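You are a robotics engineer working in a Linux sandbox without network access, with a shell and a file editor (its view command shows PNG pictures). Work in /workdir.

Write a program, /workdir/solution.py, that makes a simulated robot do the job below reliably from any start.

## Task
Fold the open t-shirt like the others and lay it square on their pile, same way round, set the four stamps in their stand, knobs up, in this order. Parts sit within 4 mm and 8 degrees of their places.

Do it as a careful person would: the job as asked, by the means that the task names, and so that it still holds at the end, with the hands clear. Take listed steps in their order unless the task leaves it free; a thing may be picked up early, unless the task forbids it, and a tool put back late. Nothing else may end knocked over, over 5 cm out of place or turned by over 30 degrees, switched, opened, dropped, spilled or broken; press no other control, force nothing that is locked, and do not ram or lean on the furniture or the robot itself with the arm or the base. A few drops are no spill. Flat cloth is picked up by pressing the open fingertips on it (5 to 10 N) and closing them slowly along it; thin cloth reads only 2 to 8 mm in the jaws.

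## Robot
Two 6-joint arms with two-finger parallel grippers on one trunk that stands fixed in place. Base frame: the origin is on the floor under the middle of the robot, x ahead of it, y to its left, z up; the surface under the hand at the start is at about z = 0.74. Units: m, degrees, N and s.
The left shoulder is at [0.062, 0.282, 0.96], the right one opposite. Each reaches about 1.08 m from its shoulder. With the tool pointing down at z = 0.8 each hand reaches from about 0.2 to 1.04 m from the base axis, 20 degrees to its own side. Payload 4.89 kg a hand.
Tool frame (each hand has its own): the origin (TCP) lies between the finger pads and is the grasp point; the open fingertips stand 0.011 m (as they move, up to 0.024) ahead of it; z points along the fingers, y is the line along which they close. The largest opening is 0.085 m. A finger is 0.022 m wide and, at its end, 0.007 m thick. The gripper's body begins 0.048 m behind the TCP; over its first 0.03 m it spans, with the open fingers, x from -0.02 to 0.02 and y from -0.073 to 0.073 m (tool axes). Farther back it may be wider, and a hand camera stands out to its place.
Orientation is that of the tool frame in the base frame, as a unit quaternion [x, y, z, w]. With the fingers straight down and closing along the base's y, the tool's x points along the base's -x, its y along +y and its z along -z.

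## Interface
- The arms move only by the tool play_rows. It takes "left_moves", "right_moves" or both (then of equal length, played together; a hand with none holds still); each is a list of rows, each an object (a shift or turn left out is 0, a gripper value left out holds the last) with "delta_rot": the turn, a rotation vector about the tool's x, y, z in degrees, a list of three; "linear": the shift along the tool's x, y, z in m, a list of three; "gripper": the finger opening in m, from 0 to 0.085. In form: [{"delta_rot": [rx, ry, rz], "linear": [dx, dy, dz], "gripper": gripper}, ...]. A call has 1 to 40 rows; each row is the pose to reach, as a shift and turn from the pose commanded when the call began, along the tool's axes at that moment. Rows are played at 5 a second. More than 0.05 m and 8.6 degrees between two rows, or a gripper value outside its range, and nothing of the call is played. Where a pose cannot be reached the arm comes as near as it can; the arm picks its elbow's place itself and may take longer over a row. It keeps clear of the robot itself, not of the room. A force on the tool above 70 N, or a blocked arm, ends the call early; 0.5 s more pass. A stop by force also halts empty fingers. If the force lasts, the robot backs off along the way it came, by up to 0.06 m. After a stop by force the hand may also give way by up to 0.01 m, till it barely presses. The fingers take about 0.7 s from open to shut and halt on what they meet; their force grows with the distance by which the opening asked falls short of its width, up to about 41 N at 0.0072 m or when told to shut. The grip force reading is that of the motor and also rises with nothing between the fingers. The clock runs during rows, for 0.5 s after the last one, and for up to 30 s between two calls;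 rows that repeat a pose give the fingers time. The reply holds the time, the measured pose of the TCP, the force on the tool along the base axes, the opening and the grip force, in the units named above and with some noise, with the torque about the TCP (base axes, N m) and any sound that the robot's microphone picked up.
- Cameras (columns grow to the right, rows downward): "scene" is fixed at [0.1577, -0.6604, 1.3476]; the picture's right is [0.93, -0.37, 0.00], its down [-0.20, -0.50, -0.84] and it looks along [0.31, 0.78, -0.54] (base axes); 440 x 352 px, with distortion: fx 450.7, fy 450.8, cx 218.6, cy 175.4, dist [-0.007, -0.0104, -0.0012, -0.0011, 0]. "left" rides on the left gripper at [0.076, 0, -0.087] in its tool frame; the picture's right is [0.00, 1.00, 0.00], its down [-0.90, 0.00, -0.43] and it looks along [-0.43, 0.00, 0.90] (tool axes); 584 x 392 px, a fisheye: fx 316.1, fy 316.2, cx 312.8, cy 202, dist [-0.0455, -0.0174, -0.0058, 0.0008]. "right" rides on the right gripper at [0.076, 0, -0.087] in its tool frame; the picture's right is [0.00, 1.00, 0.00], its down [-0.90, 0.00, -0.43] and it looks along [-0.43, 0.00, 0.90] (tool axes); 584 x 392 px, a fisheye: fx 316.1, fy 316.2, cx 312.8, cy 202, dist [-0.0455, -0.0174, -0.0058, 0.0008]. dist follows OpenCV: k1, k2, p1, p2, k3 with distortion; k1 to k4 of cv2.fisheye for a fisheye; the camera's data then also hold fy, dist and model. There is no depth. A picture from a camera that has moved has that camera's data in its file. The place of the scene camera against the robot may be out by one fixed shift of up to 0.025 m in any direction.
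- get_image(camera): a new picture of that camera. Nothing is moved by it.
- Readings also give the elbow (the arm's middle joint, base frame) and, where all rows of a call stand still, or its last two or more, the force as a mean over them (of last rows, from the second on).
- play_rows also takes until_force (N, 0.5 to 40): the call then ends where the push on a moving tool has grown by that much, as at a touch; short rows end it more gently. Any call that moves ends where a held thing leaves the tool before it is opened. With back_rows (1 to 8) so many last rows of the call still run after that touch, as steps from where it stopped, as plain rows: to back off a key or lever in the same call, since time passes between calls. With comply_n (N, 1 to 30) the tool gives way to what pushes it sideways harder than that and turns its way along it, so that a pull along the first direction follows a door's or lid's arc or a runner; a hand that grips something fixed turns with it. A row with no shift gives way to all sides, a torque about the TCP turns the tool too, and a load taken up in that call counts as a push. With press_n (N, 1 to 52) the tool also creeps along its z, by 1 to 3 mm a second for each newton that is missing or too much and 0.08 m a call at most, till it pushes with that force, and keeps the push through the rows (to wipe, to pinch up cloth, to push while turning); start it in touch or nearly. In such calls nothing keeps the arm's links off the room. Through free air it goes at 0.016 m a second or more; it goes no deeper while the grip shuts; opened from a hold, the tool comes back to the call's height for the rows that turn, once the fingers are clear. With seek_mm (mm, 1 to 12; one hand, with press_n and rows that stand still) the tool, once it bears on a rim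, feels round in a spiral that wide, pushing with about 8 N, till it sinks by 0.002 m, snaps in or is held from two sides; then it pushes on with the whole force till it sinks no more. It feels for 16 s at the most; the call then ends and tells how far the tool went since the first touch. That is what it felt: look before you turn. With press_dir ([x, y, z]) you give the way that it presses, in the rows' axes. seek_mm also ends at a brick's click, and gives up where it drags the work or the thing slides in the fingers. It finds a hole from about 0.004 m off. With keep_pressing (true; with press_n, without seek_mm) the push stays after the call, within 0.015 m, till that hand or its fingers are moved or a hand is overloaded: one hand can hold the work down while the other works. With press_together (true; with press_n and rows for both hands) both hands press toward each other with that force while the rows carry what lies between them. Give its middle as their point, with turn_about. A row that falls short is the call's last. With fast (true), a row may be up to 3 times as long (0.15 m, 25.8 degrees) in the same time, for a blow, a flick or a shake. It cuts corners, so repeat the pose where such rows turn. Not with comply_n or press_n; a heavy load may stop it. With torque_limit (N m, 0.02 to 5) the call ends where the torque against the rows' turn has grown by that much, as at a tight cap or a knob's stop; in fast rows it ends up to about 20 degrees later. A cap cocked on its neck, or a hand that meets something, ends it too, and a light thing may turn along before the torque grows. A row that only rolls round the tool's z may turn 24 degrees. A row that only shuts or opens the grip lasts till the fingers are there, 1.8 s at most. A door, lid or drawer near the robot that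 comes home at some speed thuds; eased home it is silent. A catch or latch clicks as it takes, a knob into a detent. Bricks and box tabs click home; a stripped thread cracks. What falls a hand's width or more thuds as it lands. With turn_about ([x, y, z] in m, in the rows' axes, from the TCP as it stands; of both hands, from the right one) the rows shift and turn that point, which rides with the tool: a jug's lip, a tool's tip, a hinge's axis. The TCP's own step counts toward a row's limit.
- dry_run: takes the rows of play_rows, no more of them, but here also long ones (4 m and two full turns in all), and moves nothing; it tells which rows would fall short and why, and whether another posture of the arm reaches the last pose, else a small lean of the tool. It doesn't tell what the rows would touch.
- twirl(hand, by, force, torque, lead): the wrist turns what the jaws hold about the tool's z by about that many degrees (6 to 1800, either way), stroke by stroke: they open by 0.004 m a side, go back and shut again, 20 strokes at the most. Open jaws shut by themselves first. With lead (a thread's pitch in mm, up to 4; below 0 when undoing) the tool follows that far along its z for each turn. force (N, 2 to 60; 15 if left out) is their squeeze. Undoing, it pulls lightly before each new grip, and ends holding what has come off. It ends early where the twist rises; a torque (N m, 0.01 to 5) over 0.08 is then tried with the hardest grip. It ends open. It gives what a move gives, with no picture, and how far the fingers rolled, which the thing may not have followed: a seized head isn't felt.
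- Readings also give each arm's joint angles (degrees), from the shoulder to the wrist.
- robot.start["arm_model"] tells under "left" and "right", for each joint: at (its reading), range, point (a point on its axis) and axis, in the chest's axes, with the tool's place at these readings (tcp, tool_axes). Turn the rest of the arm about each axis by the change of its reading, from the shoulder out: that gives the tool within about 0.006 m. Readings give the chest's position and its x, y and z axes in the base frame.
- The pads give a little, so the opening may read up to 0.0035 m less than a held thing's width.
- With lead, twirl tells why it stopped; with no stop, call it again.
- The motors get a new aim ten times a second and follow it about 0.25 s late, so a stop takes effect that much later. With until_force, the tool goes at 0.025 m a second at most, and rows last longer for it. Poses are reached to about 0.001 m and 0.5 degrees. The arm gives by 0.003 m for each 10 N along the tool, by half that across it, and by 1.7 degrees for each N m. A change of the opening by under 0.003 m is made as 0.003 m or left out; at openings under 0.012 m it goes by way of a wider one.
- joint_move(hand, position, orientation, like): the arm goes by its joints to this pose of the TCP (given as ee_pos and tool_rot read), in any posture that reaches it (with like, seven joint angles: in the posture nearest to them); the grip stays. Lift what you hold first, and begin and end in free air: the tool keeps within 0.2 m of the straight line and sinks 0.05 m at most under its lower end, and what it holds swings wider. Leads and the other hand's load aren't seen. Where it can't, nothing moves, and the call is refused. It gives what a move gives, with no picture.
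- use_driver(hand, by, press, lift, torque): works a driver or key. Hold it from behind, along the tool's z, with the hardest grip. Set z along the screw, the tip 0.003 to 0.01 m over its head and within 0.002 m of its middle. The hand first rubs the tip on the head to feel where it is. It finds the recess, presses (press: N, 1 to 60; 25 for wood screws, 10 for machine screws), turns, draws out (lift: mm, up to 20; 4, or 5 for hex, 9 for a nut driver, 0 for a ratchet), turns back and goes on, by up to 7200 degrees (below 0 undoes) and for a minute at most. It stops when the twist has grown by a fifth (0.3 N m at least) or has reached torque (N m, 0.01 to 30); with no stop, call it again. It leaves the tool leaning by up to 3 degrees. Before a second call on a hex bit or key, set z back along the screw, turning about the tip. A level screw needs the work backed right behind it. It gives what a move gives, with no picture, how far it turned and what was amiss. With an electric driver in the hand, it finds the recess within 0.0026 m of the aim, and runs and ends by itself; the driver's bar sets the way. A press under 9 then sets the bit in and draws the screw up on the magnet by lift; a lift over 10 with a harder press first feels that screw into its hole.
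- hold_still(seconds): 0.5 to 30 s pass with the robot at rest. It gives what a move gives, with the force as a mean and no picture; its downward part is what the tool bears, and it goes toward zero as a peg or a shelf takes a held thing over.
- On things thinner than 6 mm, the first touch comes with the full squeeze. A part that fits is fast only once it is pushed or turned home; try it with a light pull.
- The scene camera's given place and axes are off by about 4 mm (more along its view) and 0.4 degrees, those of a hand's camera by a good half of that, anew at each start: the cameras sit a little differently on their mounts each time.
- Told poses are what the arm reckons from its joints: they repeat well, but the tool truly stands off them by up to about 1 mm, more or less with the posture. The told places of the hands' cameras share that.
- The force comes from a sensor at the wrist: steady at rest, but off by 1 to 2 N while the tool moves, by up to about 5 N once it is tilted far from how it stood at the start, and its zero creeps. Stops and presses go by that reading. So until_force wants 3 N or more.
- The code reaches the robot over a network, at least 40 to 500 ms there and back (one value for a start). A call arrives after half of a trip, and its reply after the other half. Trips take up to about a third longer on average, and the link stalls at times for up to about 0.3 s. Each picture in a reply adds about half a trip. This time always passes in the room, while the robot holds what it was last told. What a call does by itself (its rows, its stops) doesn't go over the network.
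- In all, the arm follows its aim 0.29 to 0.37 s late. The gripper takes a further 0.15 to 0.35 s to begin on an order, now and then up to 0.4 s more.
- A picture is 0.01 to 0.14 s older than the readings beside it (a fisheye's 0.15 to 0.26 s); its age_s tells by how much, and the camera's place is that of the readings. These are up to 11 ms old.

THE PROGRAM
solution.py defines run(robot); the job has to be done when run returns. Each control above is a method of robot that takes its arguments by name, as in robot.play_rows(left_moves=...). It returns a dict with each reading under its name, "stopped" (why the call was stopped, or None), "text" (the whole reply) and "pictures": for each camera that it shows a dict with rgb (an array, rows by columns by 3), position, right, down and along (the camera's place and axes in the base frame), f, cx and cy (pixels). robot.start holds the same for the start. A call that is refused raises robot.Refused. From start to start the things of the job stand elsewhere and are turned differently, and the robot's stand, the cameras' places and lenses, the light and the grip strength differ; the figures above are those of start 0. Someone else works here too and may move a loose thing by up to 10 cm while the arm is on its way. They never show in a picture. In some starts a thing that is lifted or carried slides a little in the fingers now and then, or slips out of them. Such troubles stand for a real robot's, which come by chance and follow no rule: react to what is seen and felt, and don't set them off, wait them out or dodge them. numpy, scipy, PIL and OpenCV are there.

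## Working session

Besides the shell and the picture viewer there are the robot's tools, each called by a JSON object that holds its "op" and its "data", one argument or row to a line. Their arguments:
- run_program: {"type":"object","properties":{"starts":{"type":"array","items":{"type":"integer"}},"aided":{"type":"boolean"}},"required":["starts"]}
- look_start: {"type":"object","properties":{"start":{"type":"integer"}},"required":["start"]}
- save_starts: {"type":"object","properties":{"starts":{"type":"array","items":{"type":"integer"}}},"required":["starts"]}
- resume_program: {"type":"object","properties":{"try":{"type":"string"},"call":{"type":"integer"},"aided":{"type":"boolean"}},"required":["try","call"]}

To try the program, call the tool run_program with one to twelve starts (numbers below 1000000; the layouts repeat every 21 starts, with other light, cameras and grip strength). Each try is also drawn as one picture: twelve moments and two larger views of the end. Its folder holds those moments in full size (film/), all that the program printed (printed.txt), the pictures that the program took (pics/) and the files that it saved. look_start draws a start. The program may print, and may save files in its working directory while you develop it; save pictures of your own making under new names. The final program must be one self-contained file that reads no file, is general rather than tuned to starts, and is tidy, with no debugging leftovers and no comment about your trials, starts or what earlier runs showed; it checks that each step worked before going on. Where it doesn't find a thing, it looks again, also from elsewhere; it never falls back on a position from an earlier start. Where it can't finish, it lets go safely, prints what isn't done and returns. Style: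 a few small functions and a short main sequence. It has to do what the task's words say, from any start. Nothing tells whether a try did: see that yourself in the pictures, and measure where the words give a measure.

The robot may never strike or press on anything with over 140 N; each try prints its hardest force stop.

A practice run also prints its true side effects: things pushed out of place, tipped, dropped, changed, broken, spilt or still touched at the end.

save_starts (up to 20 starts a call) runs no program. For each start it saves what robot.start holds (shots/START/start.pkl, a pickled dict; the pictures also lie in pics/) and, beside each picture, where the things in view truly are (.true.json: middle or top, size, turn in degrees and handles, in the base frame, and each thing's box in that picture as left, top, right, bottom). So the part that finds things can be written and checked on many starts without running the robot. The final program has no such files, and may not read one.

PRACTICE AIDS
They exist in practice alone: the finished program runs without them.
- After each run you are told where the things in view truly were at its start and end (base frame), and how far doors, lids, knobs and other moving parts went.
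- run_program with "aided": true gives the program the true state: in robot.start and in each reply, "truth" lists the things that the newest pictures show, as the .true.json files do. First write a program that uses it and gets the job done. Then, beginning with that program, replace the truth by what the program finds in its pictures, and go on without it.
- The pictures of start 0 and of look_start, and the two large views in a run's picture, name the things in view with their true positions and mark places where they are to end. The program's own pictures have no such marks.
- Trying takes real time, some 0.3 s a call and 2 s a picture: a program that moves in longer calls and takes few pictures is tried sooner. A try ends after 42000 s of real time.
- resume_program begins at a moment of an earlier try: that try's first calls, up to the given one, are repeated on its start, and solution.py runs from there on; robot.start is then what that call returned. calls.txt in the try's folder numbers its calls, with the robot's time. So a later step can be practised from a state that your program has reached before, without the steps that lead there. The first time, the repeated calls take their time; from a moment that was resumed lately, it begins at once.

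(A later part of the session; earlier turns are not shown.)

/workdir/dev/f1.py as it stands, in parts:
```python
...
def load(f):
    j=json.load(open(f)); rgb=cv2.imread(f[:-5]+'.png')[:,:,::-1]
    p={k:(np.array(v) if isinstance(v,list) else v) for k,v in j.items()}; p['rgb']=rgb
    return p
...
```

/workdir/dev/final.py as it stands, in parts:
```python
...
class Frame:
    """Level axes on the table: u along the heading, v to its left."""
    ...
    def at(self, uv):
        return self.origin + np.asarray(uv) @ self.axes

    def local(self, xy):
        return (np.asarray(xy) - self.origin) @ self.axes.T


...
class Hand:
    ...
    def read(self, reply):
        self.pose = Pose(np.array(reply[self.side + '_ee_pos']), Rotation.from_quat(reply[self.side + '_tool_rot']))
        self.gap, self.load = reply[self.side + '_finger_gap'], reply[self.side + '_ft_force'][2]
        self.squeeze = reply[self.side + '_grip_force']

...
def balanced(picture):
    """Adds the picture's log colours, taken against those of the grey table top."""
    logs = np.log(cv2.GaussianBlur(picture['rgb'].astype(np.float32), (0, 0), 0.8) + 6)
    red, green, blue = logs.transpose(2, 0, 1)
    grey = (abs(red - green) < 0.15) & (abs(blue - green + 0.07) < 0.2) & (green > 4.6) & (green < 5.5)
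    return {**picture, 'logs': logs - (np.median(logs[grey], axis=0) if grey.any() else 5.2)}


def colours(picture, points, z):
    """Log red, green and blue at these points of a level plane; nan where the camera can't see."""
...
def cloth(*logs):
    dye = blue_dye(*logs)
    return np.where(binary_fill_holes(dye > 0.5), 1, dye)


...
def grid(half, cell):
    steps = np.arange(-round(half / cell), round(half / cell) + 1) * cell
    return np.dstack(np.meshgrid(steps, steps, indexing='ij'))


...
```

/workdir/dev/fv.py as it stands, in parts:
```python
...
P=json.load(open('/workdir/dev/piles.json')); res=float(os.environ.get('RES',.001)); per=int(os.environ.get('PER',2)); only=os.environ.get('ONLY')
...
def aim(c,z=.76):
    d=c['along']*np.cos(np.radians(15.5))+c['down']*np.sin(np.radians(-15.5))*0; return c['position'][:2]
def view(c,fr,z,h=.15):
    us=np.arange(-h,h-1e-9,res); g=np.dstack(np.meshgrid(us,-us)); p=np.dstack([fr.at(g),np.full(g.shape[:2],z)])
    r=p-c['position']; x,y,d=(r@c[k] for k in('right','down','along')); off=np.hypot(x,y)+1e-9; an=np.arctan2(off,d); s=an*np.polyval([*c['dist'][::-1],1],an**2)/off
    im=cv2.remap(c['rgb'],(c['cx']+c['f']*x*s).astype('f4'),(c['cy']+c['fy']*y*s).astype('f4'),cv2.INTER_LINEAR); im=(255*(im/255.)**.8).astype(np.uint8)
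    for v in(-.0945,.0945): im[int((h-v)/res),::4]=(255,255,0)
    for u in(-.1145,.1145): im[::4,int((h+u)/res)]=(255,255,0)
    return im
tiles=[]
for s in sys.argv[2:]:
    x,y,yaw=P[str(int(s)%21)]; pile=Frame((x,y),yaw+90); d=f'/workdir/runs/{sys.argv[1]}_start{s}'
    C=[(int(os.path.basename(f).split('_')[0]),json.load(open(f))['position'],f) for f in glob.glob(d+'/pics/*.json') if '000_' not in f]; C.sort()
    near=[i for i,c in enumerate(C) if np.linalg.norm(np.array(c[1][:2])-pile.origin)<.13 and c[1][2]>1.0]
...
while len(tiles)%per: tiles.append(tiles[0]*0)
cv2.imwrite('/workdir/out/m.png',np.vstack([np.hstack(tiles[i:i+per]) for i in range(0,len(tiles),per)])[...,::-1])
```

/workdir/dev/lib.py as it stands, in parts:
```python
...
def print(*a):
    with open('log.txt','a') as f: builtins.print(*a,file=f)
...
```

View /workdir/runs/046_start179/film.png

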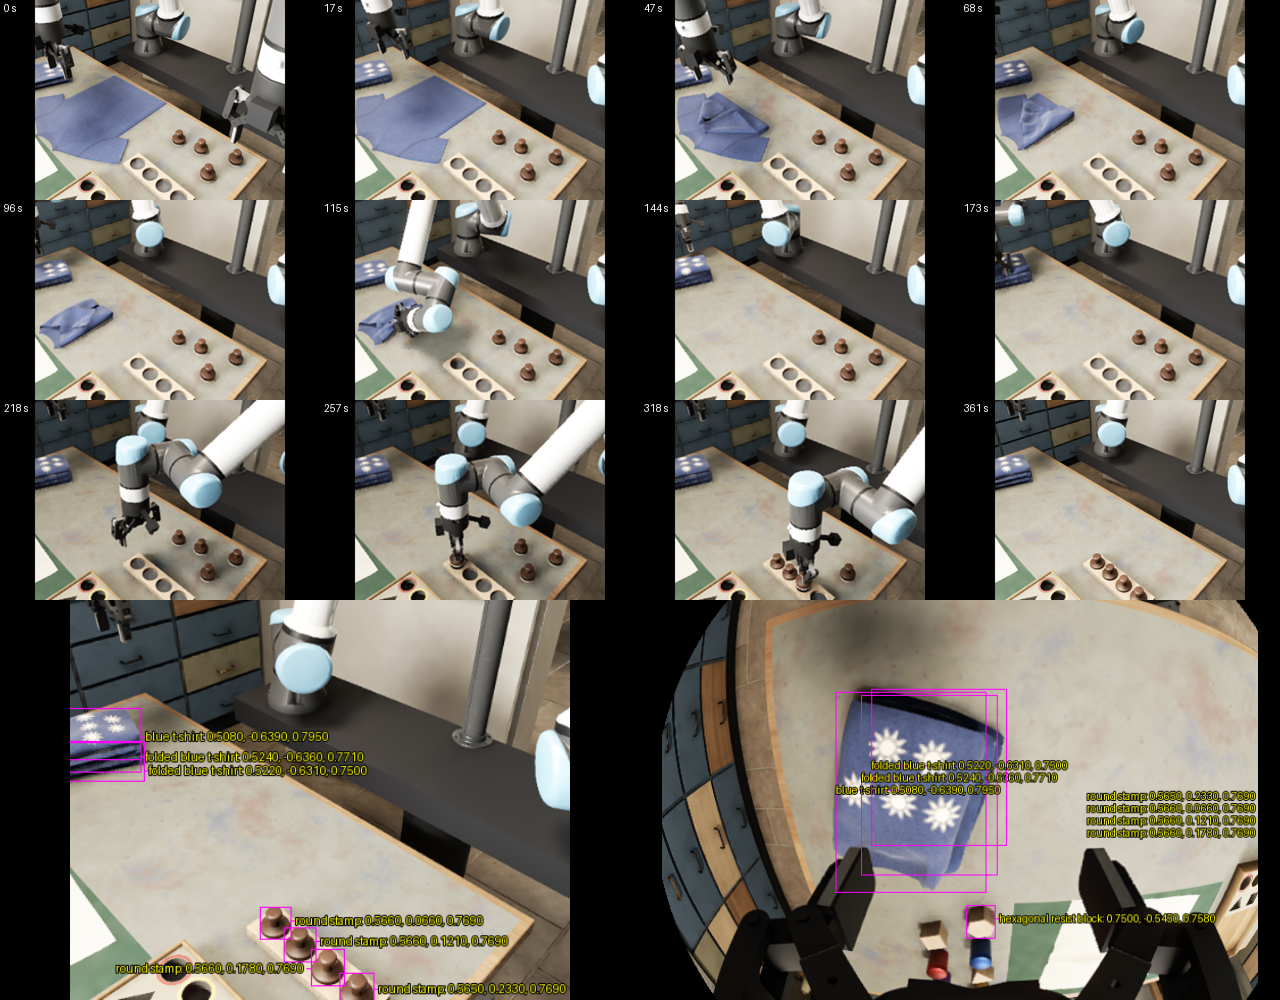

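```bash
cd /workdir && ls runs/045_start0 | head; ls runs/045_start0/pics | head -8; cat runs/045_start0/printed.txt | head -20; ls runs/030_start*/ | head -40; cat dev/tp.py; python3 - <<'E'
import pickle,glob
f=sorted(glob.glob('/workdir/runs/030_start*/snap*_fin.pkl')+glob.glob('/workdir/runs/030_start*/snap*_end.pkl'))
print(f[:5],len(f))
d=pickle.load(open(f[0],'rb'))
print(type(d),len(d))
for t in d[1]: print(t)
E
```

```text
calls.txt
film
film.png
pics
printed.txt
solution.py
000_left.json
000_left.png
000_right.json
000_right.png
000_scene.json
000_scene.png
006_right.json
006_right.png
bite 0.008 0.078
bite 0.0084 0.082
draw -1.0 -0.112 0.035
draw 1.0 -0.094 0.08
runs/030_start123/:
calls.txt
film
film.png
log.txt
pics
printed.txt
snap01_look.pkl
snap02_look.pkl
snap03_flat.pkl
snap04_flat.pkl
snap05_half.pkl
snap06_half.pkl
snap07_half.pkl
snap08_half.pkl
snap09_half.pkl
snap10_pile.pkl
snap11_packet.pkl
snap12_under.pkl
snap13_grip.pkl
snap14_hang.pkl
snap15_pre.pkl
snap16_under.pkl
snap17_grip.pkl
snap18_mid.pkl
snap19_fin.pkl
snap20_sidefin.pkl
solution.py

runs/030_start126/:
calls.txt
film
film.png
log.txt
pics
printed.txt
snap01_look.pkl
snap02_look.pkl
snap03_look.pkl
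snap04_flat.pkl

def truepile(d,tr):
    import glob,re
    get=lambda tr:[t for t in tr or [] if t['name']=='folded blue t-shirt' and t['centre'][2]>.76]
    p=get(tr)
    for f in sorted(glob.glob(d+'/snap*.pkl'))[::-1]:
        if p: break
        p=get(L(f)[1])
    if p: return np.array(p[0]['centre'][:2]),p[0]['yaw']+90
    m=re.search(r'^pile \[\s*(\S+)\s+(\S+)\s*\] (\S+)',open(d+'/log.txt').read(),re.M); return np.array([float(m[1]),float(m[2])]),float(m[3])
['/workdir/runs/030_start123/snap19_fin.pkl', '/workdir/runs/030_start126/snap25_fin.pkl', '/workdir/runs/030_start127/snap22_fin.pkl', '/workdir/runs/030_start128/snap22_fin.pkl', '/workdir/runs/030_start129/snap20_fin.pkl'] 12
<class 'tuple'> 2
{'name': 'blue t-shirt', 'centre': [0.821, -0.643, 0.795], 'corners': [[0.765, -0.751, 0.787], [0.95, -0.653, 0.788], [0.908, -0.514, 0.779], [0.704, -0.609, 0.79]], 'top_z': 0.815, 'own_corners': [[0.76, -0.629, 0.791], [0.789, -0.689, 0.789], [0.825, -0.592, 0.796], [0.877, -0.686, 0.783]], 'lies_open': 0.26, 'neck': [0.917, -0.569, 0.783]}
{'name': 'round stamp', 'centre': [0.771, 0.147, 0.763], 'size': [0.046, 0.046, 0.046], 'yaw': -76.0, 'tilt': 0, 'foot_top_z': [0.74, 0.786]}
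{'name': 'round stamp', 'centre': [0.657, 0.232, 0.763], 'size': [0.046, 0.046, 0.046], 'yaw': -23.0, 'tilt': 0, 'foot_top_z': [0.74, 0.786]}
{'name': 'round stamp', 'centre': [0.722, 0.048, 0.763], 'size': [0.046, 0.046, 0.046], 'yaw': -4.0, 'tilt': 0, 'foot_top_z': [0.74, 0.786]}
{'name': 'round stamp', 'centre': [0.6, 0.093, 0.763], 'size': [0.046, 0.046, 0.046], 'yaw': -89.0, 'tilt': 0, 'foot_top_z': [0.74, 0.786]}
{'name': 'folded blue t-shirt', 'centre': [0.834, -0.637, 0.771], 'size': [0.189, 0.229, 0.021], 'yaw': -66.0, 'tilt': 0, 'foot_top_z': [0.761, 0.782]}
{'name': 'folded blue t-shirt', 'centre': [0.831, -0.636, 0.75], 'size': [0.189, 0.229, 0.021], 'yaw': -68.0, 'tilt': 0, 'foot_top_z': [0.738, 0.762]}
{'name': 'hexagonal resist block', 'centre': [1.05, -0.545, 0.758], 'size': [0.048, 0.042, 0.036], 'yaw': 107.0, 'tilt': 0, 'foot_top_z': [0.74, 0.776]}
{'name': 'square resist block', 'centre': [1.088, -0.625, 0.758], 'size': [0.036, 0.036, 0.036], 'yaw': 107.0, 'tilt': 0, 'foot_top_z': [0.74, 0.776]}
{'name': 'blue indigo pot', 'centre': [1.125, -0.545, 0.766], 'size': [0.038, 0.038, 0.052], 'yaw': 90.0, 'tilt': 0, 'foot_top_z': [0.74, 0.792]}
{'name': 'red madder pot', 'centre': [1.163, -0.625, 0.766], 'size': [0.038, 0.038, 0.052], 'yaw': 90.0, 'tilt': 0, 'foot_top_z': [0.74, 0.792]}
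{'name': 'triangular resist block', 'centre': [1.193, -0.547, 0.758], 'size': [0.047, 0.04, 0.036], 'yaw': 107.0, 'tilt': 0, 'foot_top_z': [0.74, 0.776]}
```

```bash
cd /workdir && cat > dev/wd.py <<'E'
# wd.py batch starts : side-edge profiles of the bare pile and of the finished shirt, large
import sys,glob,json,os,cv2,numpy as np
src=open('/workdir/dev/fv.py').read().split('tiles=[]')[0]; os.environ['RES']='.0006'; exec(src)
tiles=[]
for s in sys.argv[2:]:
    x,y,yaw=P[str(int(s)%21)]; pile=Frame((x,y),yaw+90); d=f'/workdir/runs/{sys.argv[1]}_start{s}'
    C=[(int(os.path.basename(f).split('_')[0]),json.load(open(f))['position'],f) for f in glob.glob(d+'/pics/*.json') if '000_' not in f]; C.sort()
    near=[i for i,c in enumerate(C) if np.linalg.norm(np.array(c[1][:2])-pile.origin)<.13 and c[1][2]>1.0]
    seq=[near[-1]]
    while seq[0]-1 in near: seq.insert(0,seq[0]-1)
    bare=load(C[[i for i in near if i<seq[0]][-1]][2]); fin=load(C[seq[-1]][2])
    g=grid(.16,.001); m=cloth(*colours(balanced(bare),pile.at(g),.771))>0; _,pa=cv2.connectedComponents(m.astype(np.uint8)); p=g[pa==pa[160,160]]
    print(s,'bare pile at z .771: u %d..%d v %d..%d'%tuple(1000*np.r_[p[:,0].min(),p[:,0].max(),p[:,1].min(),p[:,1].max()]),'cam',pile.local(bare['position'][:2]).round(3),pile.local(fin['position'][:2]).round(3),round(fin['position'][2],3))
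    im=np.hstack([view(bare,pile,.771,.135),view(fin,pile,.794,.135)]); cv2.putText(im,s,(4,18),0,.6,(255,0,0),2); tiles.append(im)
while len(tiles)%2: tiles.append(tiles[0]*0)
cv2.imwrite('/workdir/out/m.png',np.vstack([np.hstack(tiles[i:i+2]) for i in range(0,len(tiles),2)])[...,::-1])
E
python3 dev/wd.py 046 179 184 186 183 189 188
```

```text
179 bare pile at z .771: u -112..104 v -91..88 cam [-0.005 -0.002] [-0.005 -0.003] 1.121
184 bare pile at z .771: u -110..109 v -92..89 cam [-0.    -0.003] [-0.    -0.002] 1.121
186 bare pile at z .771: u -111..109 v -91..90 cam [-0.033  0.024] [-0.033  0.023] 1.121
183 bare pile at z .771: u -114..105 v -85..96 cam [-0.007  0.004] [-0.006  0.005] 1.121
189 bare pile at z .771: u -107..109 v -87..92 cam [0.001 0.001] [0.001 0.002] 1.121
188 bare pile at z .771: u -109..110 v -90..92 cam [-0.003 -0.   ] [-0.003 -0.   ] 1.12
```

View /workdir/out/m.png

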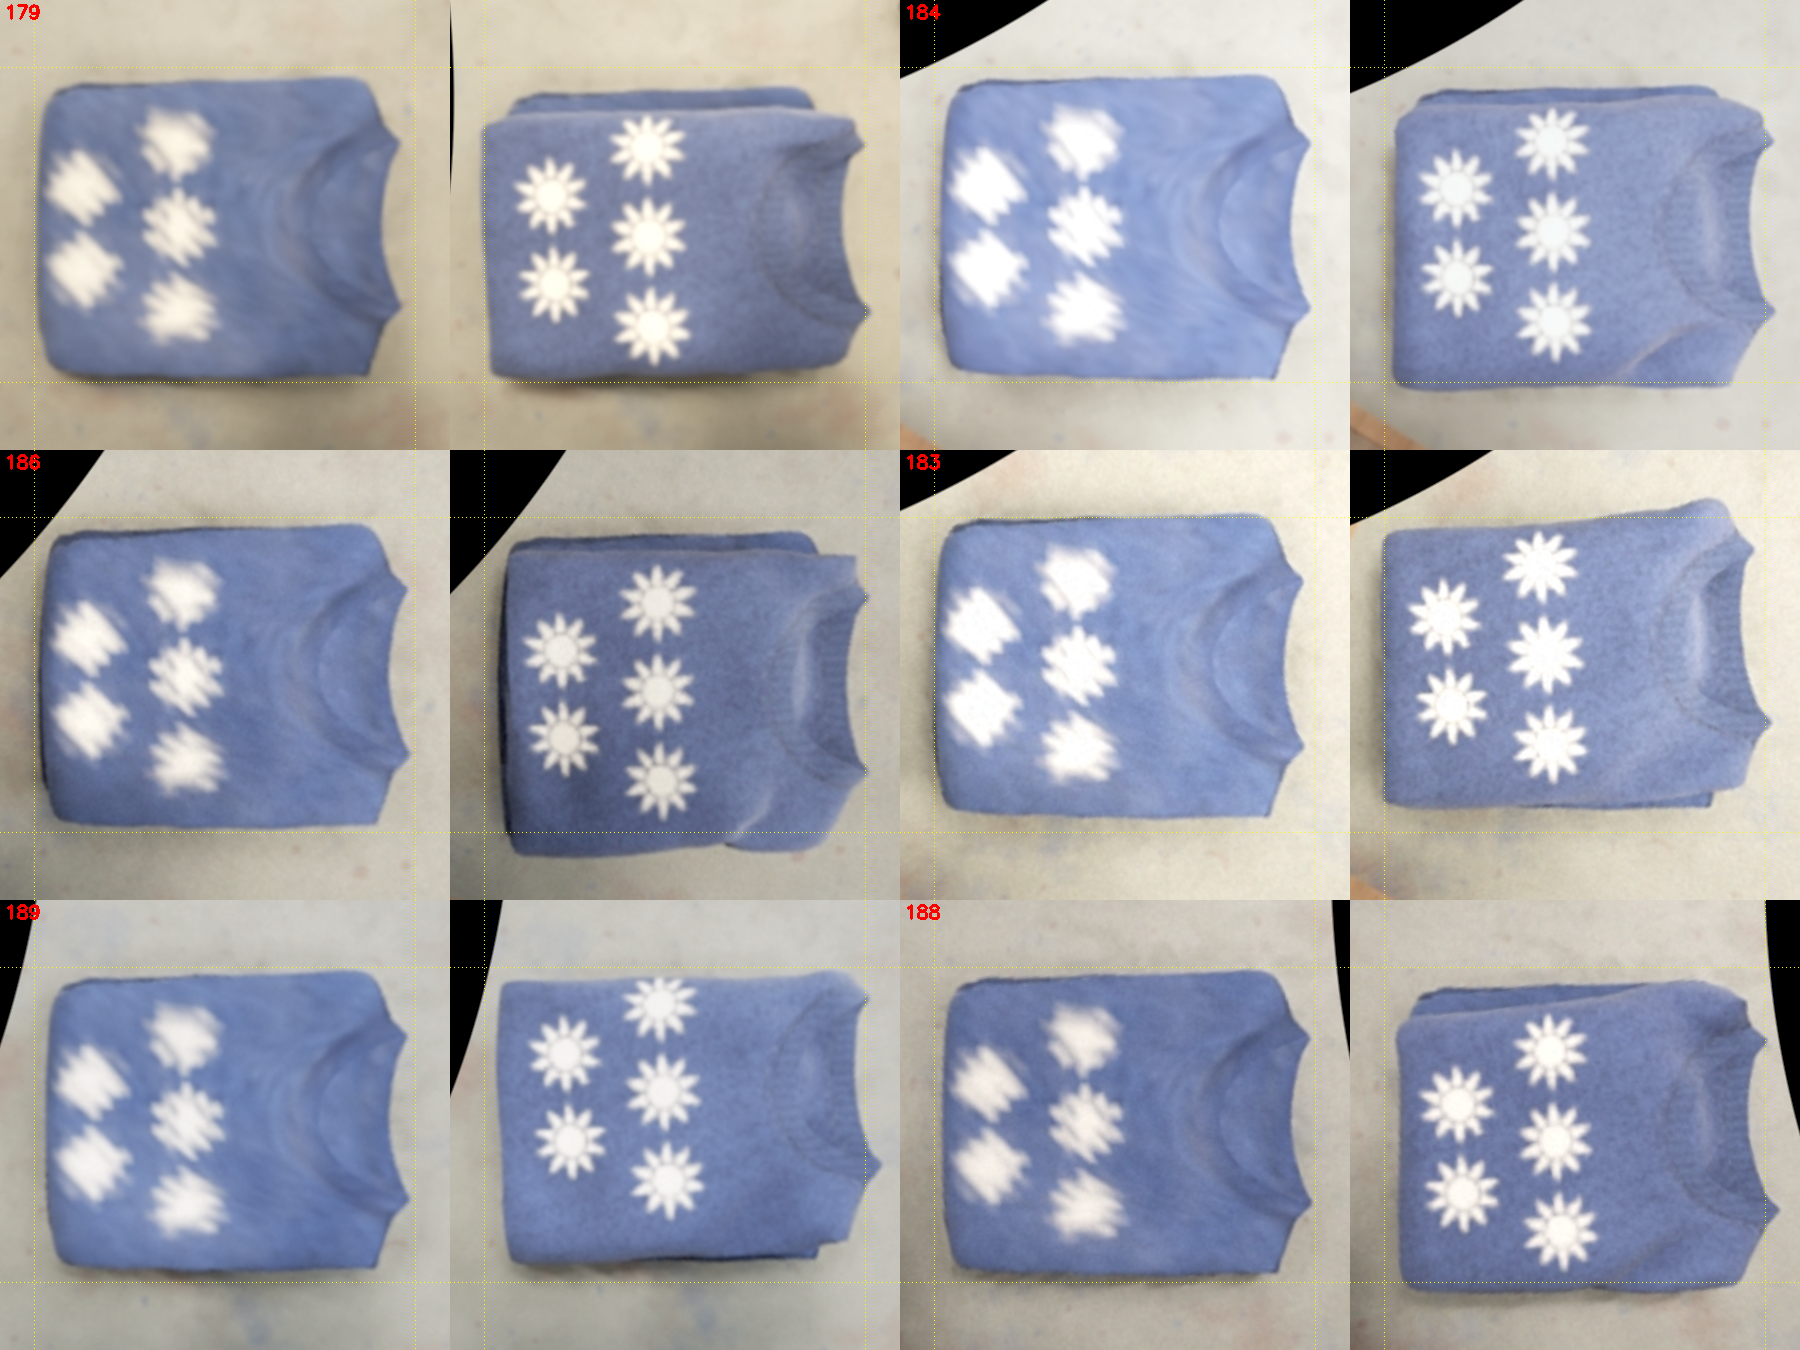

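```bash
cd /workdir && cmp dev/final.py solution.py && echo same
```

```text
same
```

{"op": "run_program", "data": {
  "starts": [190,191,192,193,194,195,196,197,198,208,209,164]
}}

```text
start 190: the program ran to its end; ended at 401 s after 302 calls; force stops 0; side effects: none; picture: runs/047_start190/film.png
truly, at the start (base frame, m): blue t-shirt middle [0.744, 0.2, 0.742], its own corners (two of the hem, then the upper outer ends) [[0.966, 0.378, 0.742], [0.984, 0.046, 0.742], [0.642, -0.058, 0.743], [0.616, 0.446, 0.743]], the middle of its top edge [0.541, 0.189, 0.742], 100% lying open; round stamp middle [0.914, -0.312, 0.763], turned 148.0 degrees; round stamp middle [0.873, -0.218, 0.763], turned 143.0 degrees; round stamp middle [0.855, -0.135, 0.763], turned 81.0 degrees; round stamp middle [0.78, -0.216, 0.763], turned -12.0 degrees; stamp stand middle [0.685, -0.2, 0.749], turned 90.0 degrees; kit case middle [0.395, -0.16, 0.757], turned -90.0 degrees; napkin middle [0.37, 0.21, 0.741], its own corners [[0.206, 0.077, 0.741], [0.502, 0.047, 0.742], [0.528, 0.342, 0.741], [0.242, 0.372, 0.741]], 99% lying open; hexagonal resist block middle [0.5, 0.495, 0.758], turned -73.0 degrees; blue indigo pot middle [0.425, 0.495, 0.766], turned -90.0 degrees
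truly, at the end (base frame, m): blue t-shirt middle [0.755, 0.643, 0.795], its own corners (two of the hem, then the upper outer ends) [[0.814, 0.609, 0.793], [0.79, 0.674, 0.794], [0.735, 0.582, 0.793], [0.701, 0.663, 0.782]], the middle of its top edge [0.645, 0.6, 0.783], 25% lying open; round stamp middle [0.685, -0.116, 0.769], turned 166.0 degrees; round stamp middle [0.685, -0.173, 0.769], turned 151.0 degrees; round stamp middle [0.686, -0.284, 0.769], turned 73.0 degrees; round stamp middle [0.685, -0.228, 0.769], turned -10.0 degrees; blue indigo pot middle [0.425, 0.495, 0.766], turned -90.0 degrees; red madder pot middle [0.387, 0.575, 0.766], turned -90.0 degrees; square resist block middle [0.462, 0.575, 0.758], turned -73.0 degrees; hexagonal resist block middle [0.5, 0.495, 0.758], turned -73.0 degrees; triangular resist block middle [0.356, 0.497, 0.758], turned -73.0 degrees; purple logwood pot middle [0.312, 0.575, 0.766], turned -90.0 degrees; yellow weld pot middle [0.275, 0.495, 0.766], turned -90.0 degrees; folded blue t-shirt middle [0.746, 0.638, 0.771], turned 108.0 degrees; folded blue t-shirt middle [0.748, 0.631, 0.75], turned 105.0 degrees

start 191: the program ran to its end; ended at 681 s after 508 calls; force stops 0; side effects: none; picture: runs/047_start191/film.png
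truly, at the start (base frame, m): blue t-shirt middle [0.744, 0.15, 0.742], its own corners (two of the hem, then the upper outer ends) [[0.966, 0.328, 0.742], [0.984, -0.004, 0.742], [0.642, -0.108, 0.743], [0.616, 0.396, 0.743]], the middle of its top edge [0.541, 0.139, 0.742], 100% lying open; round stamp middle [0.922, -0.083, 0.763], turned -154.0 degrees; round stamp middle [0.78, -0.139, 0.763], turned 20.0 degrees; round stamp middle [0.857, -0.17, 0.763], turned -144.0 degrees; round stamp middle [0.873, -0.365, 0.763], turned 126.0 degrees; stamp stand middle [0.685, -0.25, 0.749], turned 90.0 degrees; kit case middle [0.395, -0.21, 0.757], turned -90.0 degrees; napkin middle [0.37, 0.16, 0.741], its own corners [[0.206, 0.027, 0.741], [0.502, -0.003, 0.742], [0.528, 0.292, 0.741], [0.242, 0.322, 0.741]], 99% lying open; hexagonal resist block middle [0.5, 0.445, 0.758], turned -73.0 degrees; blue indigo pot middle [0.425, 0.445, 0.766], turned -90.0 degrees
truly, at the end (base frame, m): blue t-shirt middle [0.754, 0.525, 0.793], its own corners (two of the hem, then the upper outer ends) [[0.783, 0.458, 0.793], [0.802, 0.536, 0.788], [0.717, 0.486, 0.787], [0.72, 0.552, 0.782]], the middle of its top edge [0.635, 0.553, 0.783], 28% lying open; round stamp middle [0.922, -0.083, 0.763], turned -154.0 degrees; round stamp middle [0.799, -0.269, 0.759], turned 128.0 degrees; round stamp middle [0.742, -0.371, 0.769], turned -153.0 degrees; round stamp middle [0.873, -0.365, 0.763], turned 126.0 degrees; red madder pot middle [0.387, 0.525, 0.766], turned -90.0 degrees; square resist block middle [0.462, 0.525, 0.758], turned -73.0 degrees; blue indigo pot middle [0.425, 0.445, 0.766], turned -90.0 degrees; purple logwood pot middle [0.312, 0.525, 0.766],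 turned -90.0 degrees; hexagonal resist block middle [0.5, 0.445, 0.758], turned -73.0 degrees; triangular resist block middle [0.356, 0.447, 0.758], turned -73.0 degrees; yellow weld pot middle [0.275, 0.445, 0.766], turned -90.0 degrees; folded blue t-shirt middle [0.739, 0.531, 0.771], turned 77.0 degrees; folded blue t-shirt middle [0.741, 0.53, 0.75], turned 75.0 degrees; kit case middle [0.395, -0.21, 0.757], turned -90.0 degrees
Not done: setting the stamps in their stand; the stand is not full.

start 192: the program ran to its end; ended at 385 s after 315 calls; force stops 0; side effects: none; picture: runs/047_start192/film.png
truly, at the start (base frame, m): blue t-shirt middle [0.744, 0.25, 0.742], its own corners (two of the hem, then the upper outer ends) [[0.966, 0.428, 0.742], [0.984, 0.096, 0.742], [0.642, -0.008, 0.743], [0.616, 0.496, 0.743]], the middle of its top edge [0.541, 0.239, 0.742], 100% lying open; round stamp middle [0.789, 0.005, 0.763], turned -69.0 degrees; round stamp middle [0.901, -0.16, 0.763], turned -62.0 degrees; round stamp middle [0.863, 0.042, 0.763], turned -89.0 degrees; round stamp middle [0.83, -0.077, 0.763], turned 30.0 degrees; stamp stand middle [0.685, -0.15, 0.749], turned 90.0 degrees; hexagonal resist block middle [0.5, 0.545, 0.758], turned -73.0 degrees; kit case middle [0.395, -0.11, 0.757], turned -90.0 degrees; folded blue t-shirt middle [0.791, 0.684, 0.771], turned 107.0 degrees; blue indigo pot middle [0.425, 0.545, 0.766], turned -90.0 degrees; folded blue t-shirt middle [0.793, 0.676, 0.75], turned 104.0 degrees; square resist block middle [0.462, 0.625, 0.758], turned -73.0 degrees
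truly, at the end (base frame, m): blue t-shirt middle [0.804, 0.689, 0.793], its own corners (two of the hem, then the upper outer ends) [[0.846, 0.653, 0.794], [0.849, 0.717, 0.785], [0.794, 0.643, 0.793], [0.767, 0.697, 0.786]], the middle of its top edge [0.689, 0.653, 0.783], 28% lying open; round stamp middle [0.686, -0.066, 0.769], turned -70.0 degrees; round stamp middle [0.685, -0.179, 0.769], turned -58.0 degrees; round stamp middle [0.685, -0.122, 0.769], turned -93.0 degrees; round stamp middle [0.685, -0.234, 0.769], turned 23.0 degrees; blue indigo pot middle [0.425, 0.545, 0.766], turned -90.0 degrees; hexagonal resist block middle [0.5, 0.545, 0.758], turned -73.0 degrees; red madder pot middle [0.387, 0.625, 0.766], turned -90.0 degrees; square resist block middle [0.462, 0.625, 0.758], turned -73.0 degrees; triangular resist block middle [0.356, 0.547, 0.758], turned -73.0 degrees; purple logwood pot middle [0.312, 0.625, 0.766], turned -90.0 degrees; yellow weld pot middle [0.275, 0.545, 0.766], turned -90.0 degrees; napkin middle [0.37, 0.26, 0.741], its own corners [[0.206, 0.127, 0.741], [0.502, 0.097, 0.742], [0.528, 0.392, 0.741], [0.242, 0.422, 0.741]], 99% lying open

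start 193: the program ran to its end; ended at 323 s after 304 calls; force stops 0; side effects: none; picture: runs/047_start193/film.png
truly, at the start (base frame, m): blue t-shirt middle [0.744, 0.1, 0.742], its own corners (two of the hem, then the upper outer ends) [[0.966, 0.278, 0.742], [0.984, -0.054, 0.742], [0.642, -0.158, 0.743], [0.616, 0.346, 0.743]], the middle of its top edge [0.541, 0.089, 0.742], 100% lying open; round stamp middle [0.825, -0.194, 0.763], turned -135.0 degrees; round stamp middle [0.903, -0.417, 0.763], turned 20.0 degrees; round stamp middle [0.921, -0.295, 0.763], turned 89.0 degrees; round stamp middle [0.758, -0.325, 0.763], turned 95.0 degrees; stamp stand middle [0.685, -0.3, 0.749], turned 90.0 degrees; napkin middle [0.37, 0.11, 0.741], its own corners [[0.206, -0.023, 0.741], [0.502, -0.053, 0.742], [0.528, 0.242, 0.741], [0.242, 0.272, 0.741]], 99% lying open; kit case middle [0.395, -0.26, 0.757], turned -90.0 degrees; hexagonal resist block middle [0.5, 0.395, 0.758], turned -73.0 degrees; blue indigo pot middle [0.425, 0.395, 0.766], turned -90.0 degrees
truly, at the end (base frame, m): blue t-shirt middle [0.782, 0.494, 0.794], its own corners (two of the hem, then the upper outer ends) [[0.828, 0.46, 0.791], [0.839, 0.517, 0.784], [0.776, 0.447, 0.794], [0.74, 0.516, 0.782]], the middle of its top edge [0.67, 0.452, 0.783], 27% lying open; round stamp middle [0.685, -0.271, 0.769], turned -138.0 degrees; round stamp middle [0.685, -0.217, 0.769], turned 41.0 degrees; round stamp middle [0.686, -0.384, 0.769], turned 84.0 degrees; round stamp middle [0.685, -0.327, 0.769], turned 96.0 degrees; red madder pot middle [0.387, 0.475, 0.766], turned -90.0 degrees; square resist block middle [0.462, 0.475, 0.758], turned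 -73.0 degrees; purple logwood pot middle [0.312, 0.475, 0.766], turned -90.0 degrees; blue indigo pot middle [0.425, 0.395, 0.766], turned -90.0 degrees; hexagonal resist block middle [0.5, 0.395, 0.758], turned -73.0 degrees; triangular resist block middle [0.356, 0.397, 0.758], turned -73.0 degrees; yellow weld pot middle [0.275, 0.395, 0.766], turned -90.0 degrees; kit case middle [0.395, -0.26, 0.757], turned -90.0 degrees; folded blue t-shirt middle [0.771, 0.498, 0.771], turned 106.0 degrees; folded blue t-shirt middle [0.772, 0.49, 0.75], turned 104.0 degrees

start 194: the program ran to its end; ended at 419 s after 332 calls; force stops 0; side effects: none; picture: runs/047_start194/film.png
truly, at the start (base frame, m): blue t-shirt middle [0.744, 0.2, 0.742], its own corners (two of the hem, then the upper outer ends) [[0.966, 0.378, 0.742], [0.984, 0.046, 0.742], [0.642, -0.058, 0.743], [0.616, 0.446, 0.743]], the middle of its top edge [0.541, 0.189, 0.742], 100% lying open; round stamp middle [0.837, -0.062, 0.763], turned 48.0 degrees; round stamp middle [0.89, -0.214, 0.763], turned 178.0 degrees; round stamp middle [0.901, -0.299, 0.763], turned -14.0 degrees; round stamp middle [0.958, -0.092, 0.763], turned -167.0 degrees; napkin middle [0.37, 0.21, 0.741], its own corners [[0.206, 0.077, 0.741], [0.502, 0.047, 0.742], [0.528, 0.342, 0.741], [0.242, 0.372, 0.741]], 99% lying open; kit case middle [0.395, -0.16, 0.757], turned -90.0 degrees; stamp stand middle [0.685, -0.2, 0.749], turned 90.0 degrees; hexagonal resist block middle [0.5, 0.495, 0.758], turned -73.0 degrees; blue indigo pot middle [0.425, 0.495, 0.766], turned -90.0 degrees; triangular resist block middle [0.356, 0.497, 0.758], turned -73.0 degrees
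truly, at the end (base frame, m): blue t-shirt middle [0.788, 0.592, 0.794], its own corners (two of the hem, then the upper outer ends) [[0.82, 0.527, 0.792], [0.838, 0.594, 0.791], [0.748, 0.562, 0.791], [0.759, 0.637, 0.782]], the middle of its top edge [0.669, 0.605, 0.783], 27% lying open; round stamp middle [0.685, -0.229, 0.769], turned 41.0 degrees; round stamp middle [0.685, -0.284, 0.769], turned 177.0 degrees; round stamp middle [0.685, -0.116, 0.769], turned 4.0 degrees; round stamp middle [0.685, -0.172, 0.769], turned -166.0 degrees; blue indigo pot middle [0.425, 0.495, 0.766], turned -90.0 degrees; red madder pot middle [0.387, 0.575, 0.766], turned -90.0 degrees; square resist block middle [0.462, 0.575, 0.758], turned -73.0 degrees; hexagonal resist block middle [0.5, 0.495, 0.758], turned -73.0 degrees; triangular resist block middle [0.356, 0.497, 0.758], turned -73.0 degrees; folded blue t-shirt middle [0.773, 0.59, 0.771], turned 75.0 degrees; folded blue t-shirt middle [0.775, 0.587, 0.75], turned 72.0 degrees

start 195: the program ran to its end; ended at 477 s after 318 calls; force stops 0; side effects: none; picture: runs/047_start195/film.png
truly, at the start (base frame, m): blue t-shirt middle [0.744, 0.1, 0.742], its own corners (two of the hem, then the upper outer ends) [[0.966, 0.278, 0.742], [0.984, -0.054, 0.742], [0.642, -0.158, 0.743], [0.616, 0.346, 0.743]], the middle of its top edge [0.541, 0.089, 0.742], 100% lying open; round stamp middle [0.941, -0.304, 0.763], turned -176.0 degrees; round stamp middle [0.824, -0.414, 0.763], turned 106.0 degrees; round stamp middle [0.765, -0.201, 0.763], turned 160.0 degrees; round stamp middle [0.82, -0.318, 0.763], turned -175.0 degrees; stamp stand middle [0.685, -0.3, 0.749], turned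 90.0 degrees; kit case middle [0.395, -0.26, 0.757], turned -90.0 degrees; napkin middle [0.37, 0.11, 0.741], its own corners [[0.206, -0.023, 0.741], [0.502, -0.053, 0.742], [0.528, 0.242, 0.741], [0.242, 0.272, 0.741]], 99% lying open; hexagonal resist block middle [0.5, 0.395, 0.758], turned -73.0 degrees
truly, at the end (base frame, m): blue t-shirt middle [0.801, 0.517, 0.795], its own corners (two of the hem, then the upper outer ends) [[0.857, 0.495, 0.795], [0.845, 0.544, 0.79], [0.787, 0.456, 0.795], [0.761, 0.546, 0.782]], the middle of its top edge [0.692, 0.466, 0.783], 25% lying open; round stamp middle [0.686, -0.328, 0.769], turned -175.0 degrees; round stamp middle [0.686, -0.271, 0.769], turned 119.0 degrees; round stamp middle [0.685, -0.215, 0.769], turned 161.0 degrees; round stamp middle [0.685, -0.383, 0.769], turned -179.0 degrees; red madder pot middle [0.387, 0.475, 0.766], turned -90.0 degrees; square resist block middle [0.462, 0.475, 0.758], turned -73.0 degrees; purple logwood pot middle [0.312, 0.475, 0.766], turned -90.0 degrees; blue indigo pot middle [0.425, 0.395, 0.766], turned -90.0 degrees; hexagonal resist block middle [0.5, 0.395, 0.758], turned -73.0 degrees; triangular resist block middle [0.356, 0.397, 0.758], turned -73.0 degrees; yellow weld pot middle [0.275, 0.395, 0.766], turned -90.0 degrees; kit case middle [0.395, -0.26, 0.757], turned -90.0 degrees

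start 196: the program ran to its end; ended at 498 s after 386 calls; force stops 0; side effects: none; picture: runs/047_start196/film.png
truly, at the start (base frame, m): blue t-shirt middle [0.744, 0.2, 0.742], its own corners (two of the hem, then the upper outer ends) [[0.966, 0.378, 0.742], [0.984, 0.046, 0.742], [0.642, -0.058, 0.743], [0.616, 0.446, 0.743]], the middle of its top edge [0.541, 0.189, 0.742], 100% lying open; round stamp middle [0.879, 0.003, 0.763], turned 155.0 degrees; round stamp middle [0.867, -0.178, 0.763], turned 124.0 degrees; round stamp middle [0.769, -0.037, 0.763], turned 165.0 degrees; round stamp middle [0.911, -0.27, 0.763], turned 143.0 degrees; stamp stand middle [0.685, -0.2, 0.749], turned 90.0 degrees; napkin middle [0.37, 0.21, 0.741], its own corners [[0.206, 0.077, 0.741], [0.502, 0.047, 0.742], [0.528, 0.342, 0.741], [0.242, 0.372, 0.741]], 99% lying open; kit case middle [0.395, -0.16, 0.757], turned -90.0 degrees; hexagonal resist block middle [0.5, 0.495, 0.758], turned -73.0 degrees; blue indigo pot middle [0.425, 0.495, 0.766], turned -90.0 degrees
truly, at the end (base frame, m): blue t-shirt middle [0.821, 0.59, 0.794], its own corners (two of the hem, then the upper outer ends) [[0.877, 0.568, 0.792], [0.858, 0.617, 0.791], [0.816, 0.549, 0.791], [0.761, 0.635, 0.783]], the middle of its top edge [0.714, 0.535, 0.783], 26% lying open; round stamp middle [0.681, -0.173, 0.769], turned 149.0 degrees; round stamp middle [0.682, -0.285, 0.769], turned 119.0 degrees; round stamp middle [0.681, -0.228, 0.769], turned 151.0 degrees; round stamp middle [0.682, -0.117, 0.769], turned 159.0 degrees; blue indigo pot middle [0.425, 0.495, 0.766], turned -90.0 degrees; red madder pot middle [0.387, 0.575, 0.766], turned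 -90.0 degrees; square resist block middle [0.462, 0.575, 0.758], turned -73.0 degrees; hexagonal resist block middle [0.5, 0.495, 0.758], turned -73.0 degrees

start 197: the program ran to its end; ended at 395 s after 292 calls; force stops 0; side effects: none; picture: runs/047_start197/film.png
truly, at the start (base frame, m): blue t-shirt middle [0.506, -0.25, 0.742], its own corners (two of the hem, then the upper outer ends) [[0.283, -0.428, 0.742], [0.266, -0.096, 0.742], [0.608, 0.008, 0.743], [0.634, -0.496, 0.743]], the middle of its top edge [0.709, -0.239, 0.742], 100% lying open; round stamp middle [0.372, 0.023, 0.763], turned 159.0 degrees; round stamp middle [0.34, 0.112, 0.763], turned -35.0 degrees; round stamp middle [0.453, 0.128, 0.763], turned 5.0 degrees; round stamp middle [0.429, 0.231, 0.763], turned -81.0 degrees; stamp stand middle [0.565, 0.15, 0.749], turned -90.0 degrees; napkin middle [0.88, -0.26, 0.741], its own corners [[1.044, -0.128, 0.741], [0.748, -0.097, 0.742], [0.722, -0.392, 0.741], [1.008, -0.422, 0.741]], 99% lying open; kit case middle [0.855, 0.11, 0.757], turned 90.0 degrees
truly, at the end (base frame, m): blue t-shirt middle [0.42, -0.602, 0.794], its own corners (two of the hem, then the upper outer ends) [[0.371, -0.566, 0.793], [0.378, -0.619, 0.796], [0.425, -0.551, 0.799], [0.465, -0.629, 0.782]], the middle of its top edge [0.542, -0.576, 0.783], 27% lying open; round stamp middle [0.566, 0.065, 0.769], turned 176.0 degrees; round stamp middle [0.565, 0.177, 0.769], turned -13.0 degrees; round stamp middle [0.565, 0.121, 0.769], turned 11.0 degrees; round stamp middle [0.566, 0.234, 0.769], turned -70.0 degrees; folded blue t-shirt middle [0.437, -0.609, 0.771], turned -80.0 degrees; folded blue t-shirt middle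 [0.437, -0.6, 0.75], turned -83.0 degrees; hexagonal resist block middle [0.75, -0.545, 0.758], turned 107.0 degrees

start 198: the program ran to its end; ended at 353 s after 306 calls; force stops 0; side effects: none; picture: runs/047_start198/film.png
truly, at the start (base frame, m): blue t-shirt middle [0.744, 0.25, 0.742], its own corners (two of the hem, then the upper outer ends) [[0.966, 0.428, 0.742], [0.984, 0.096, 0.742], [0.642, -0.008, 0.743], [0.616, 0.496, 0.743]], the middle of its top edge [0.541, 0.239, 0.742], 100% lying open; round stamp middle [0.874, 0.031, 0.763], turned -140.0 degrees; round stamp middle [0.849, -0.147, 0.763], turned 6.0 degrees; round stamp middle [0.84, -0.058, 0.763], turned 106.0 degrees; round stamp middle [0.955, -0.162, 0.763], turned -105.0 degrees; kit case middle [0.395, -0.11, 0.757], turned -90.0 degrees; stamp stand middle [0.685, -0.15, 0.749], turned 90.0 degrees; napkin middle [0.37, 0.26, 0.741], its own corners [[0.206, 0.127, 0.741], [0.502, 0.097, 0.742], [0.528, 0.392, 0.741], [0.242, 0.422, 0.741]], 99% lying open; hexagonal resist block middle [0.5, 0.545, 0.758], turned -73.0 degrees
truly, at the end (base frame, m): blue t-shirt middle [0.785, 0.66, 0.794], its own corners (two of the hem, then the upper outer ends) [[0.831, 0.617, 0.791], [0.827, 0.686, 0.789], [0.76, 0.609, 0.798], [0.747, 0.689, 0.782]], the middle of its top edge [0.671, 0.635, 0.783], 26% lying open; round stamp middle [0.686, -0.122, 0.769], turned -144.0 degrees; round stamp middle [0.686, -0.235, 0.769], turned 3.0 degrees; round stamp middle [0.685, -0.179, 0.769], turned 102.0 degrees; round stamp middle [0.686, -0.066, 0.769], turned -91.0 degrees; blue indigo pot middle [0.425, 0.545, 0.766], turned -90.0 degrees; hexagonal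 resist block middle [0.5, 0.545, 0.758], turned -73.0 degrees; red madder pot middle [0.387, 0.625, 0.766], turned -90.0 degrees; square resist block middle [0.462, 0.625, 0.758], turned -73.0 degrees; triangular resist block middle [0.356, 0.547, 0.758], turned -73.0 degrees; napkin middle [0.37, 0.26, 0.741], its own corners [[0.206, 0.127, 0.741], [0.502, 0.097, 0.742], [0.528, 0.392, 0.741], [0.242, 0.422, 0.741]], 99% lying open; folded blue t-shirt middle [0.776, 0.655, 0.771], turned 98.0 degrees

start 208: the program ran to its end; ended at 376 s after 341 calls; force stops 0; side effects: none; picture: runs/047_start208/film.png
truly, at the start (base frame, m): blue t-shirt middle [0.744, 0.25, 0.742], its own corners (two of the hem, then the upper outer ends) [[0.966, 0.428, 0.742], [0.984, 0.096, 0.742], [0.642, -0.008, 0.743], [0.616, 0.496, 0.743]], the middle of its top edge [0.541, 0.239, 0.742], 100% lying open; round stamp middle [0.796, 0.05, 0.763], turned -78.0 degrees; round stamp middle [0.791, -0.028, 0.763], turned -12.0 degrees; round stamp middle [0.933, -0.142, 0.763], turned -70.0 degrees; round stamp middle [0.774, -0.209, 0.763], turned -104.0 degrees; stamp stand middle [0.685, -0.15, 0.749], turned 90.0 degrees; kit case middle [0.395, -0.11, 0.757], turned -90.0 degrees; hexagonal resist block middle [0.5, 0.545, 0.758], turned -73.0 degrees; napkin middle [0.37, 0.26, 0.741], its own corners [[0.206, 0.127, 0.741], [0.502, 0.097, 0.742], [0.528, 0.392, 0.741], [0.242, 0.422, 0.741]], 99% lying open; blue indigo pot middle [0.425, 0.545, 0.766], turned -90.0 degrees
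truly, at the end (base frame, m): blue t-shirt middle [0.774, 0.679, 0.793], its own corners (two of the hem, then the upper outer ends) [[0.794, 0.612, 0.791], [0.835, 0.676, 0.784], [0.725, 0.645, 0.79], [0.767, 0.724, 0.783]], the middle of its top edge [0.657, 0.72, 0.783], 28% lying open; round stamp middle [0.685, -0.066, 0.769], turned -81.0 degrees; round stamp middle [0.684, -0.177, 0.769], turned -19.0 degrees; round stamp middle [0.685, -0.234, 0.769], turned -71.0 degrees; round stamp middle [0.685, -0.122, 0.769], turned -95.0 degrees; blue indigo pot middle [0.425, 0.545, 0.766], turned -90.0 degrees; hexagonal resist block middle [0.5, 0.545, 0.758], turned -73.0 degrees; red madder pot middle [0.387, 0.625, 0.766], turned -90.0 degrees; square resist block middle [0.462, 0.625, 0.758], turned -73.0 degrees; triangular resist block middle [0.356, 0.547, 0.758], turned -73.0 degrees; purple logwood pot middle [0.312, 0.625, 0.766], turned -90.0 degrees; yellow weld pot middle [0.275, 0.545, 0.766], turned -90.0 degrees; napkin middle [0.37, 0.26, 0.741], its own corners [[0.206, 0.127, 0.741], [0.502, 0.097, 0.742], [0.528, 0.392, 0.741], [0.242, 0.422, 0.741]], 99% lying open; folded blue t-shirt middle [0.761, 0.676, 0.771], turned 70.0 degrees

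start 209: the program ran to its end; ended at 492 s after 316 calls; force stops 0; side effects: none; picture: runs/047_start209/film.png
truly, at the start (base frame, m): blue t-shirt middle [0.744, 0.2, 0.742], its own corners (two of the hem, then the upper outer ends) [[0.966, 0.378, 0.742], [0.984, 0.046, 0.742], [0.642, -0.058, 0.743], [0.616, 0.446, 0.743]], the middle of its top edge [0.541, 0.189, 0.742], 100% lying open; round stamp middle [0.79, -0.004, 0.763], turned 1.0 degrees; round stamp middle [0.815, -0.089, 0.763], turned -142.0 degrees; round stamp middle [0.795, -0.313, 0.763], turned 162.0 degrees; round stamp middle [0.892, -0.203, 0.763], turned 25.0 degrees; stamp stand middle [0.685, -0.2, 0.749], turned 90.0 degrees; kit case middle [0.395, -0.16, 0.757], turned -90.0 degrees; napkin middle [0.37, 0.21, 0.741], its own corners [[0.206, 0.077, 0.741], [0.502, 0.047, 0.742], [0.528, 0.342, 0.741], [0.242, 0.372, 0.741]], 99% lying open; hexagonal resist block middle [0.5, 0.495, 0.758], turned -73.0 degrees
truly, at the end (base frame, m): blue t-shirt middle [0.753, 0.608, 0.793], its own corners (two of the hem, then the upper outer ends) [[0.793, 0.572, 0.791], [0.807, 0.633, 0.784], [0.723, 0.572, 0.787], [0.715, 0.643, 0.782]], the middle of its top edge [0.628, 0.596, 0.779], 28% lying open; round stamp middle [0.686, -0.115, 0.769], turned -2.0 degrees; round stamp middle [0.684, -0.228, 0.769], turned -149.0 degrees; round stamp middle [0.685, -0.172, 0.769], turned 176.0 degrees; round stamp middle [0.685, -0.284, 0.769], turned 22.0 degrees; blue indigo pot middle [0.425, 0.495, 0.766], turned -90.0 degrees; red madder pot middle [0.387, 0.575, 0.766], turned -90.0 degrees; square resist block middle [0.462, 0.575, 0.758], turned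 -73.0 degrees; hexagonal resist block middle [0.5, 0.495, 0.758], turned -73.0 degrees; triangular resist block middle [0.356, 0.497, 0.758], turned -73.0 degrees; purple logwood pot middle [0.312, 0.575, 0.766], turned -90.0 degrees; folded blue t-shirt middle [0.746, 0.618, 0.771], turned 94.0 degrees; folded blue t-shirt middle [0.746, 0.613, 0.75], turned 92.0 degrees

start 164: the program ran to its end; ended at 518 s after 349 calls; force stops 0; side effects: none; picture: runs/047_start164/film.png
truly, at the start (base frame, m): blue t-shirt middle [0.744, 0.25, 0.742], its own corners (two of the hem, then the upper outer ends) [[0.966, 0.428, 0.742], [0.984, 0.096, 0.742], [0.642, -0.008, 0.743], [0.616, 0.496, 0.743]], the middle of its top edge [0.541, 0.239, 0.742], 100% lying open; round stamp middle [0.871, -0.106, 0.763], turned 81.0 degrees; round stamp middle [0.946, -0.071, 0.763], turned -66.0 degrees; round stamp middle [0.923, -0.187, 0.763], turned -144.0 degrees; round stamp middle [0.842, -0.003, 0.763], turned 104.0 degrees; stamp stand middle [0.685, -0.15, 0.749], turned 90.0 degrees; kit case middle [0.395, -0.11, 0.757], turned -90.0 degrees; hexagonal resist block middle [0.5, 0.545, 0.758], turned -73.0 degrees; folded blue t-shirt middle [0.776, 0.65, 0.771], turned 77.0 degrees; folded blue t-shirt middle [0.778, 0.648, 0.75], turned 74.0 degrees; blue indigo pot middle [0.425, 0.545, 0.766], turned -90.0 degrees; napkin middle [0.37, 0.26, 0.741], its own corners [[0.206, 0.127, 0.741], [0.502, 0.097, 0.742], [0.528, 0.392, 0.741], [0.242, 0.422, 0.741]], 99% lying open; square resist block middle [0.462, 0.625, 0.758], turned -73.0 degrees
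truly, at the end (base frame, m): blue t-shirt middle [0.788, 0.644, 0.793], its own corners (two of the hem, then the upper outer ends) [[0.815, 0.575, 0.792], [0.832, 0.658, 0.789], [0.756, 0.609, 0.788], [0.763, 0.67, 0.782]], the middle of its top edge [0.669, 0.676, 0.783], 29% lying open; round stamp middle [0.685, -0.235, 0.769], turned 76.0 degrees; round stamp middle [0.685, -0.123, 0.769], turned -62.0 degrees; round stamp middle [0.685, -0.067, 0.769], turned -130.0 degrees; round stamp middle [0.685, -0.179, 0.769], turned 97.0 degrees; blue indigo pot middle [0.425, 0.545, 0.766], turned -90.0 degrees; hexagonal resist block middle [0.5, 0.545, 0.758], turned -73.0 degrees; red madder pot middle [0.387, 0.625, 0.766], turned -90.0 degrees; square resist block middle [0.462, 0.625, 0.758], turned -73.0 degrees; triangular resist block middle [0.356, 0.547, 0.758], turned -73.0 degrees; purple logwood pot middle [0.312, 0.625, 0.766], turned -90.0 degrees; yellow weld pot middle [0.275, 0.545, 0.766], turned -90.0 degrees; napkin middle [0.37, 0.26, 0.741], its own corners [[0.206, 0.127, 0.741], [0.502, 0.097, 0.742], [0.528, 0.392, 0.741], [0.242, 0.422, 0.741]], 99% lying open; folded blue t-shirt middle [0.777, 0.65, 0.771], turned 77.0 degrees
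```

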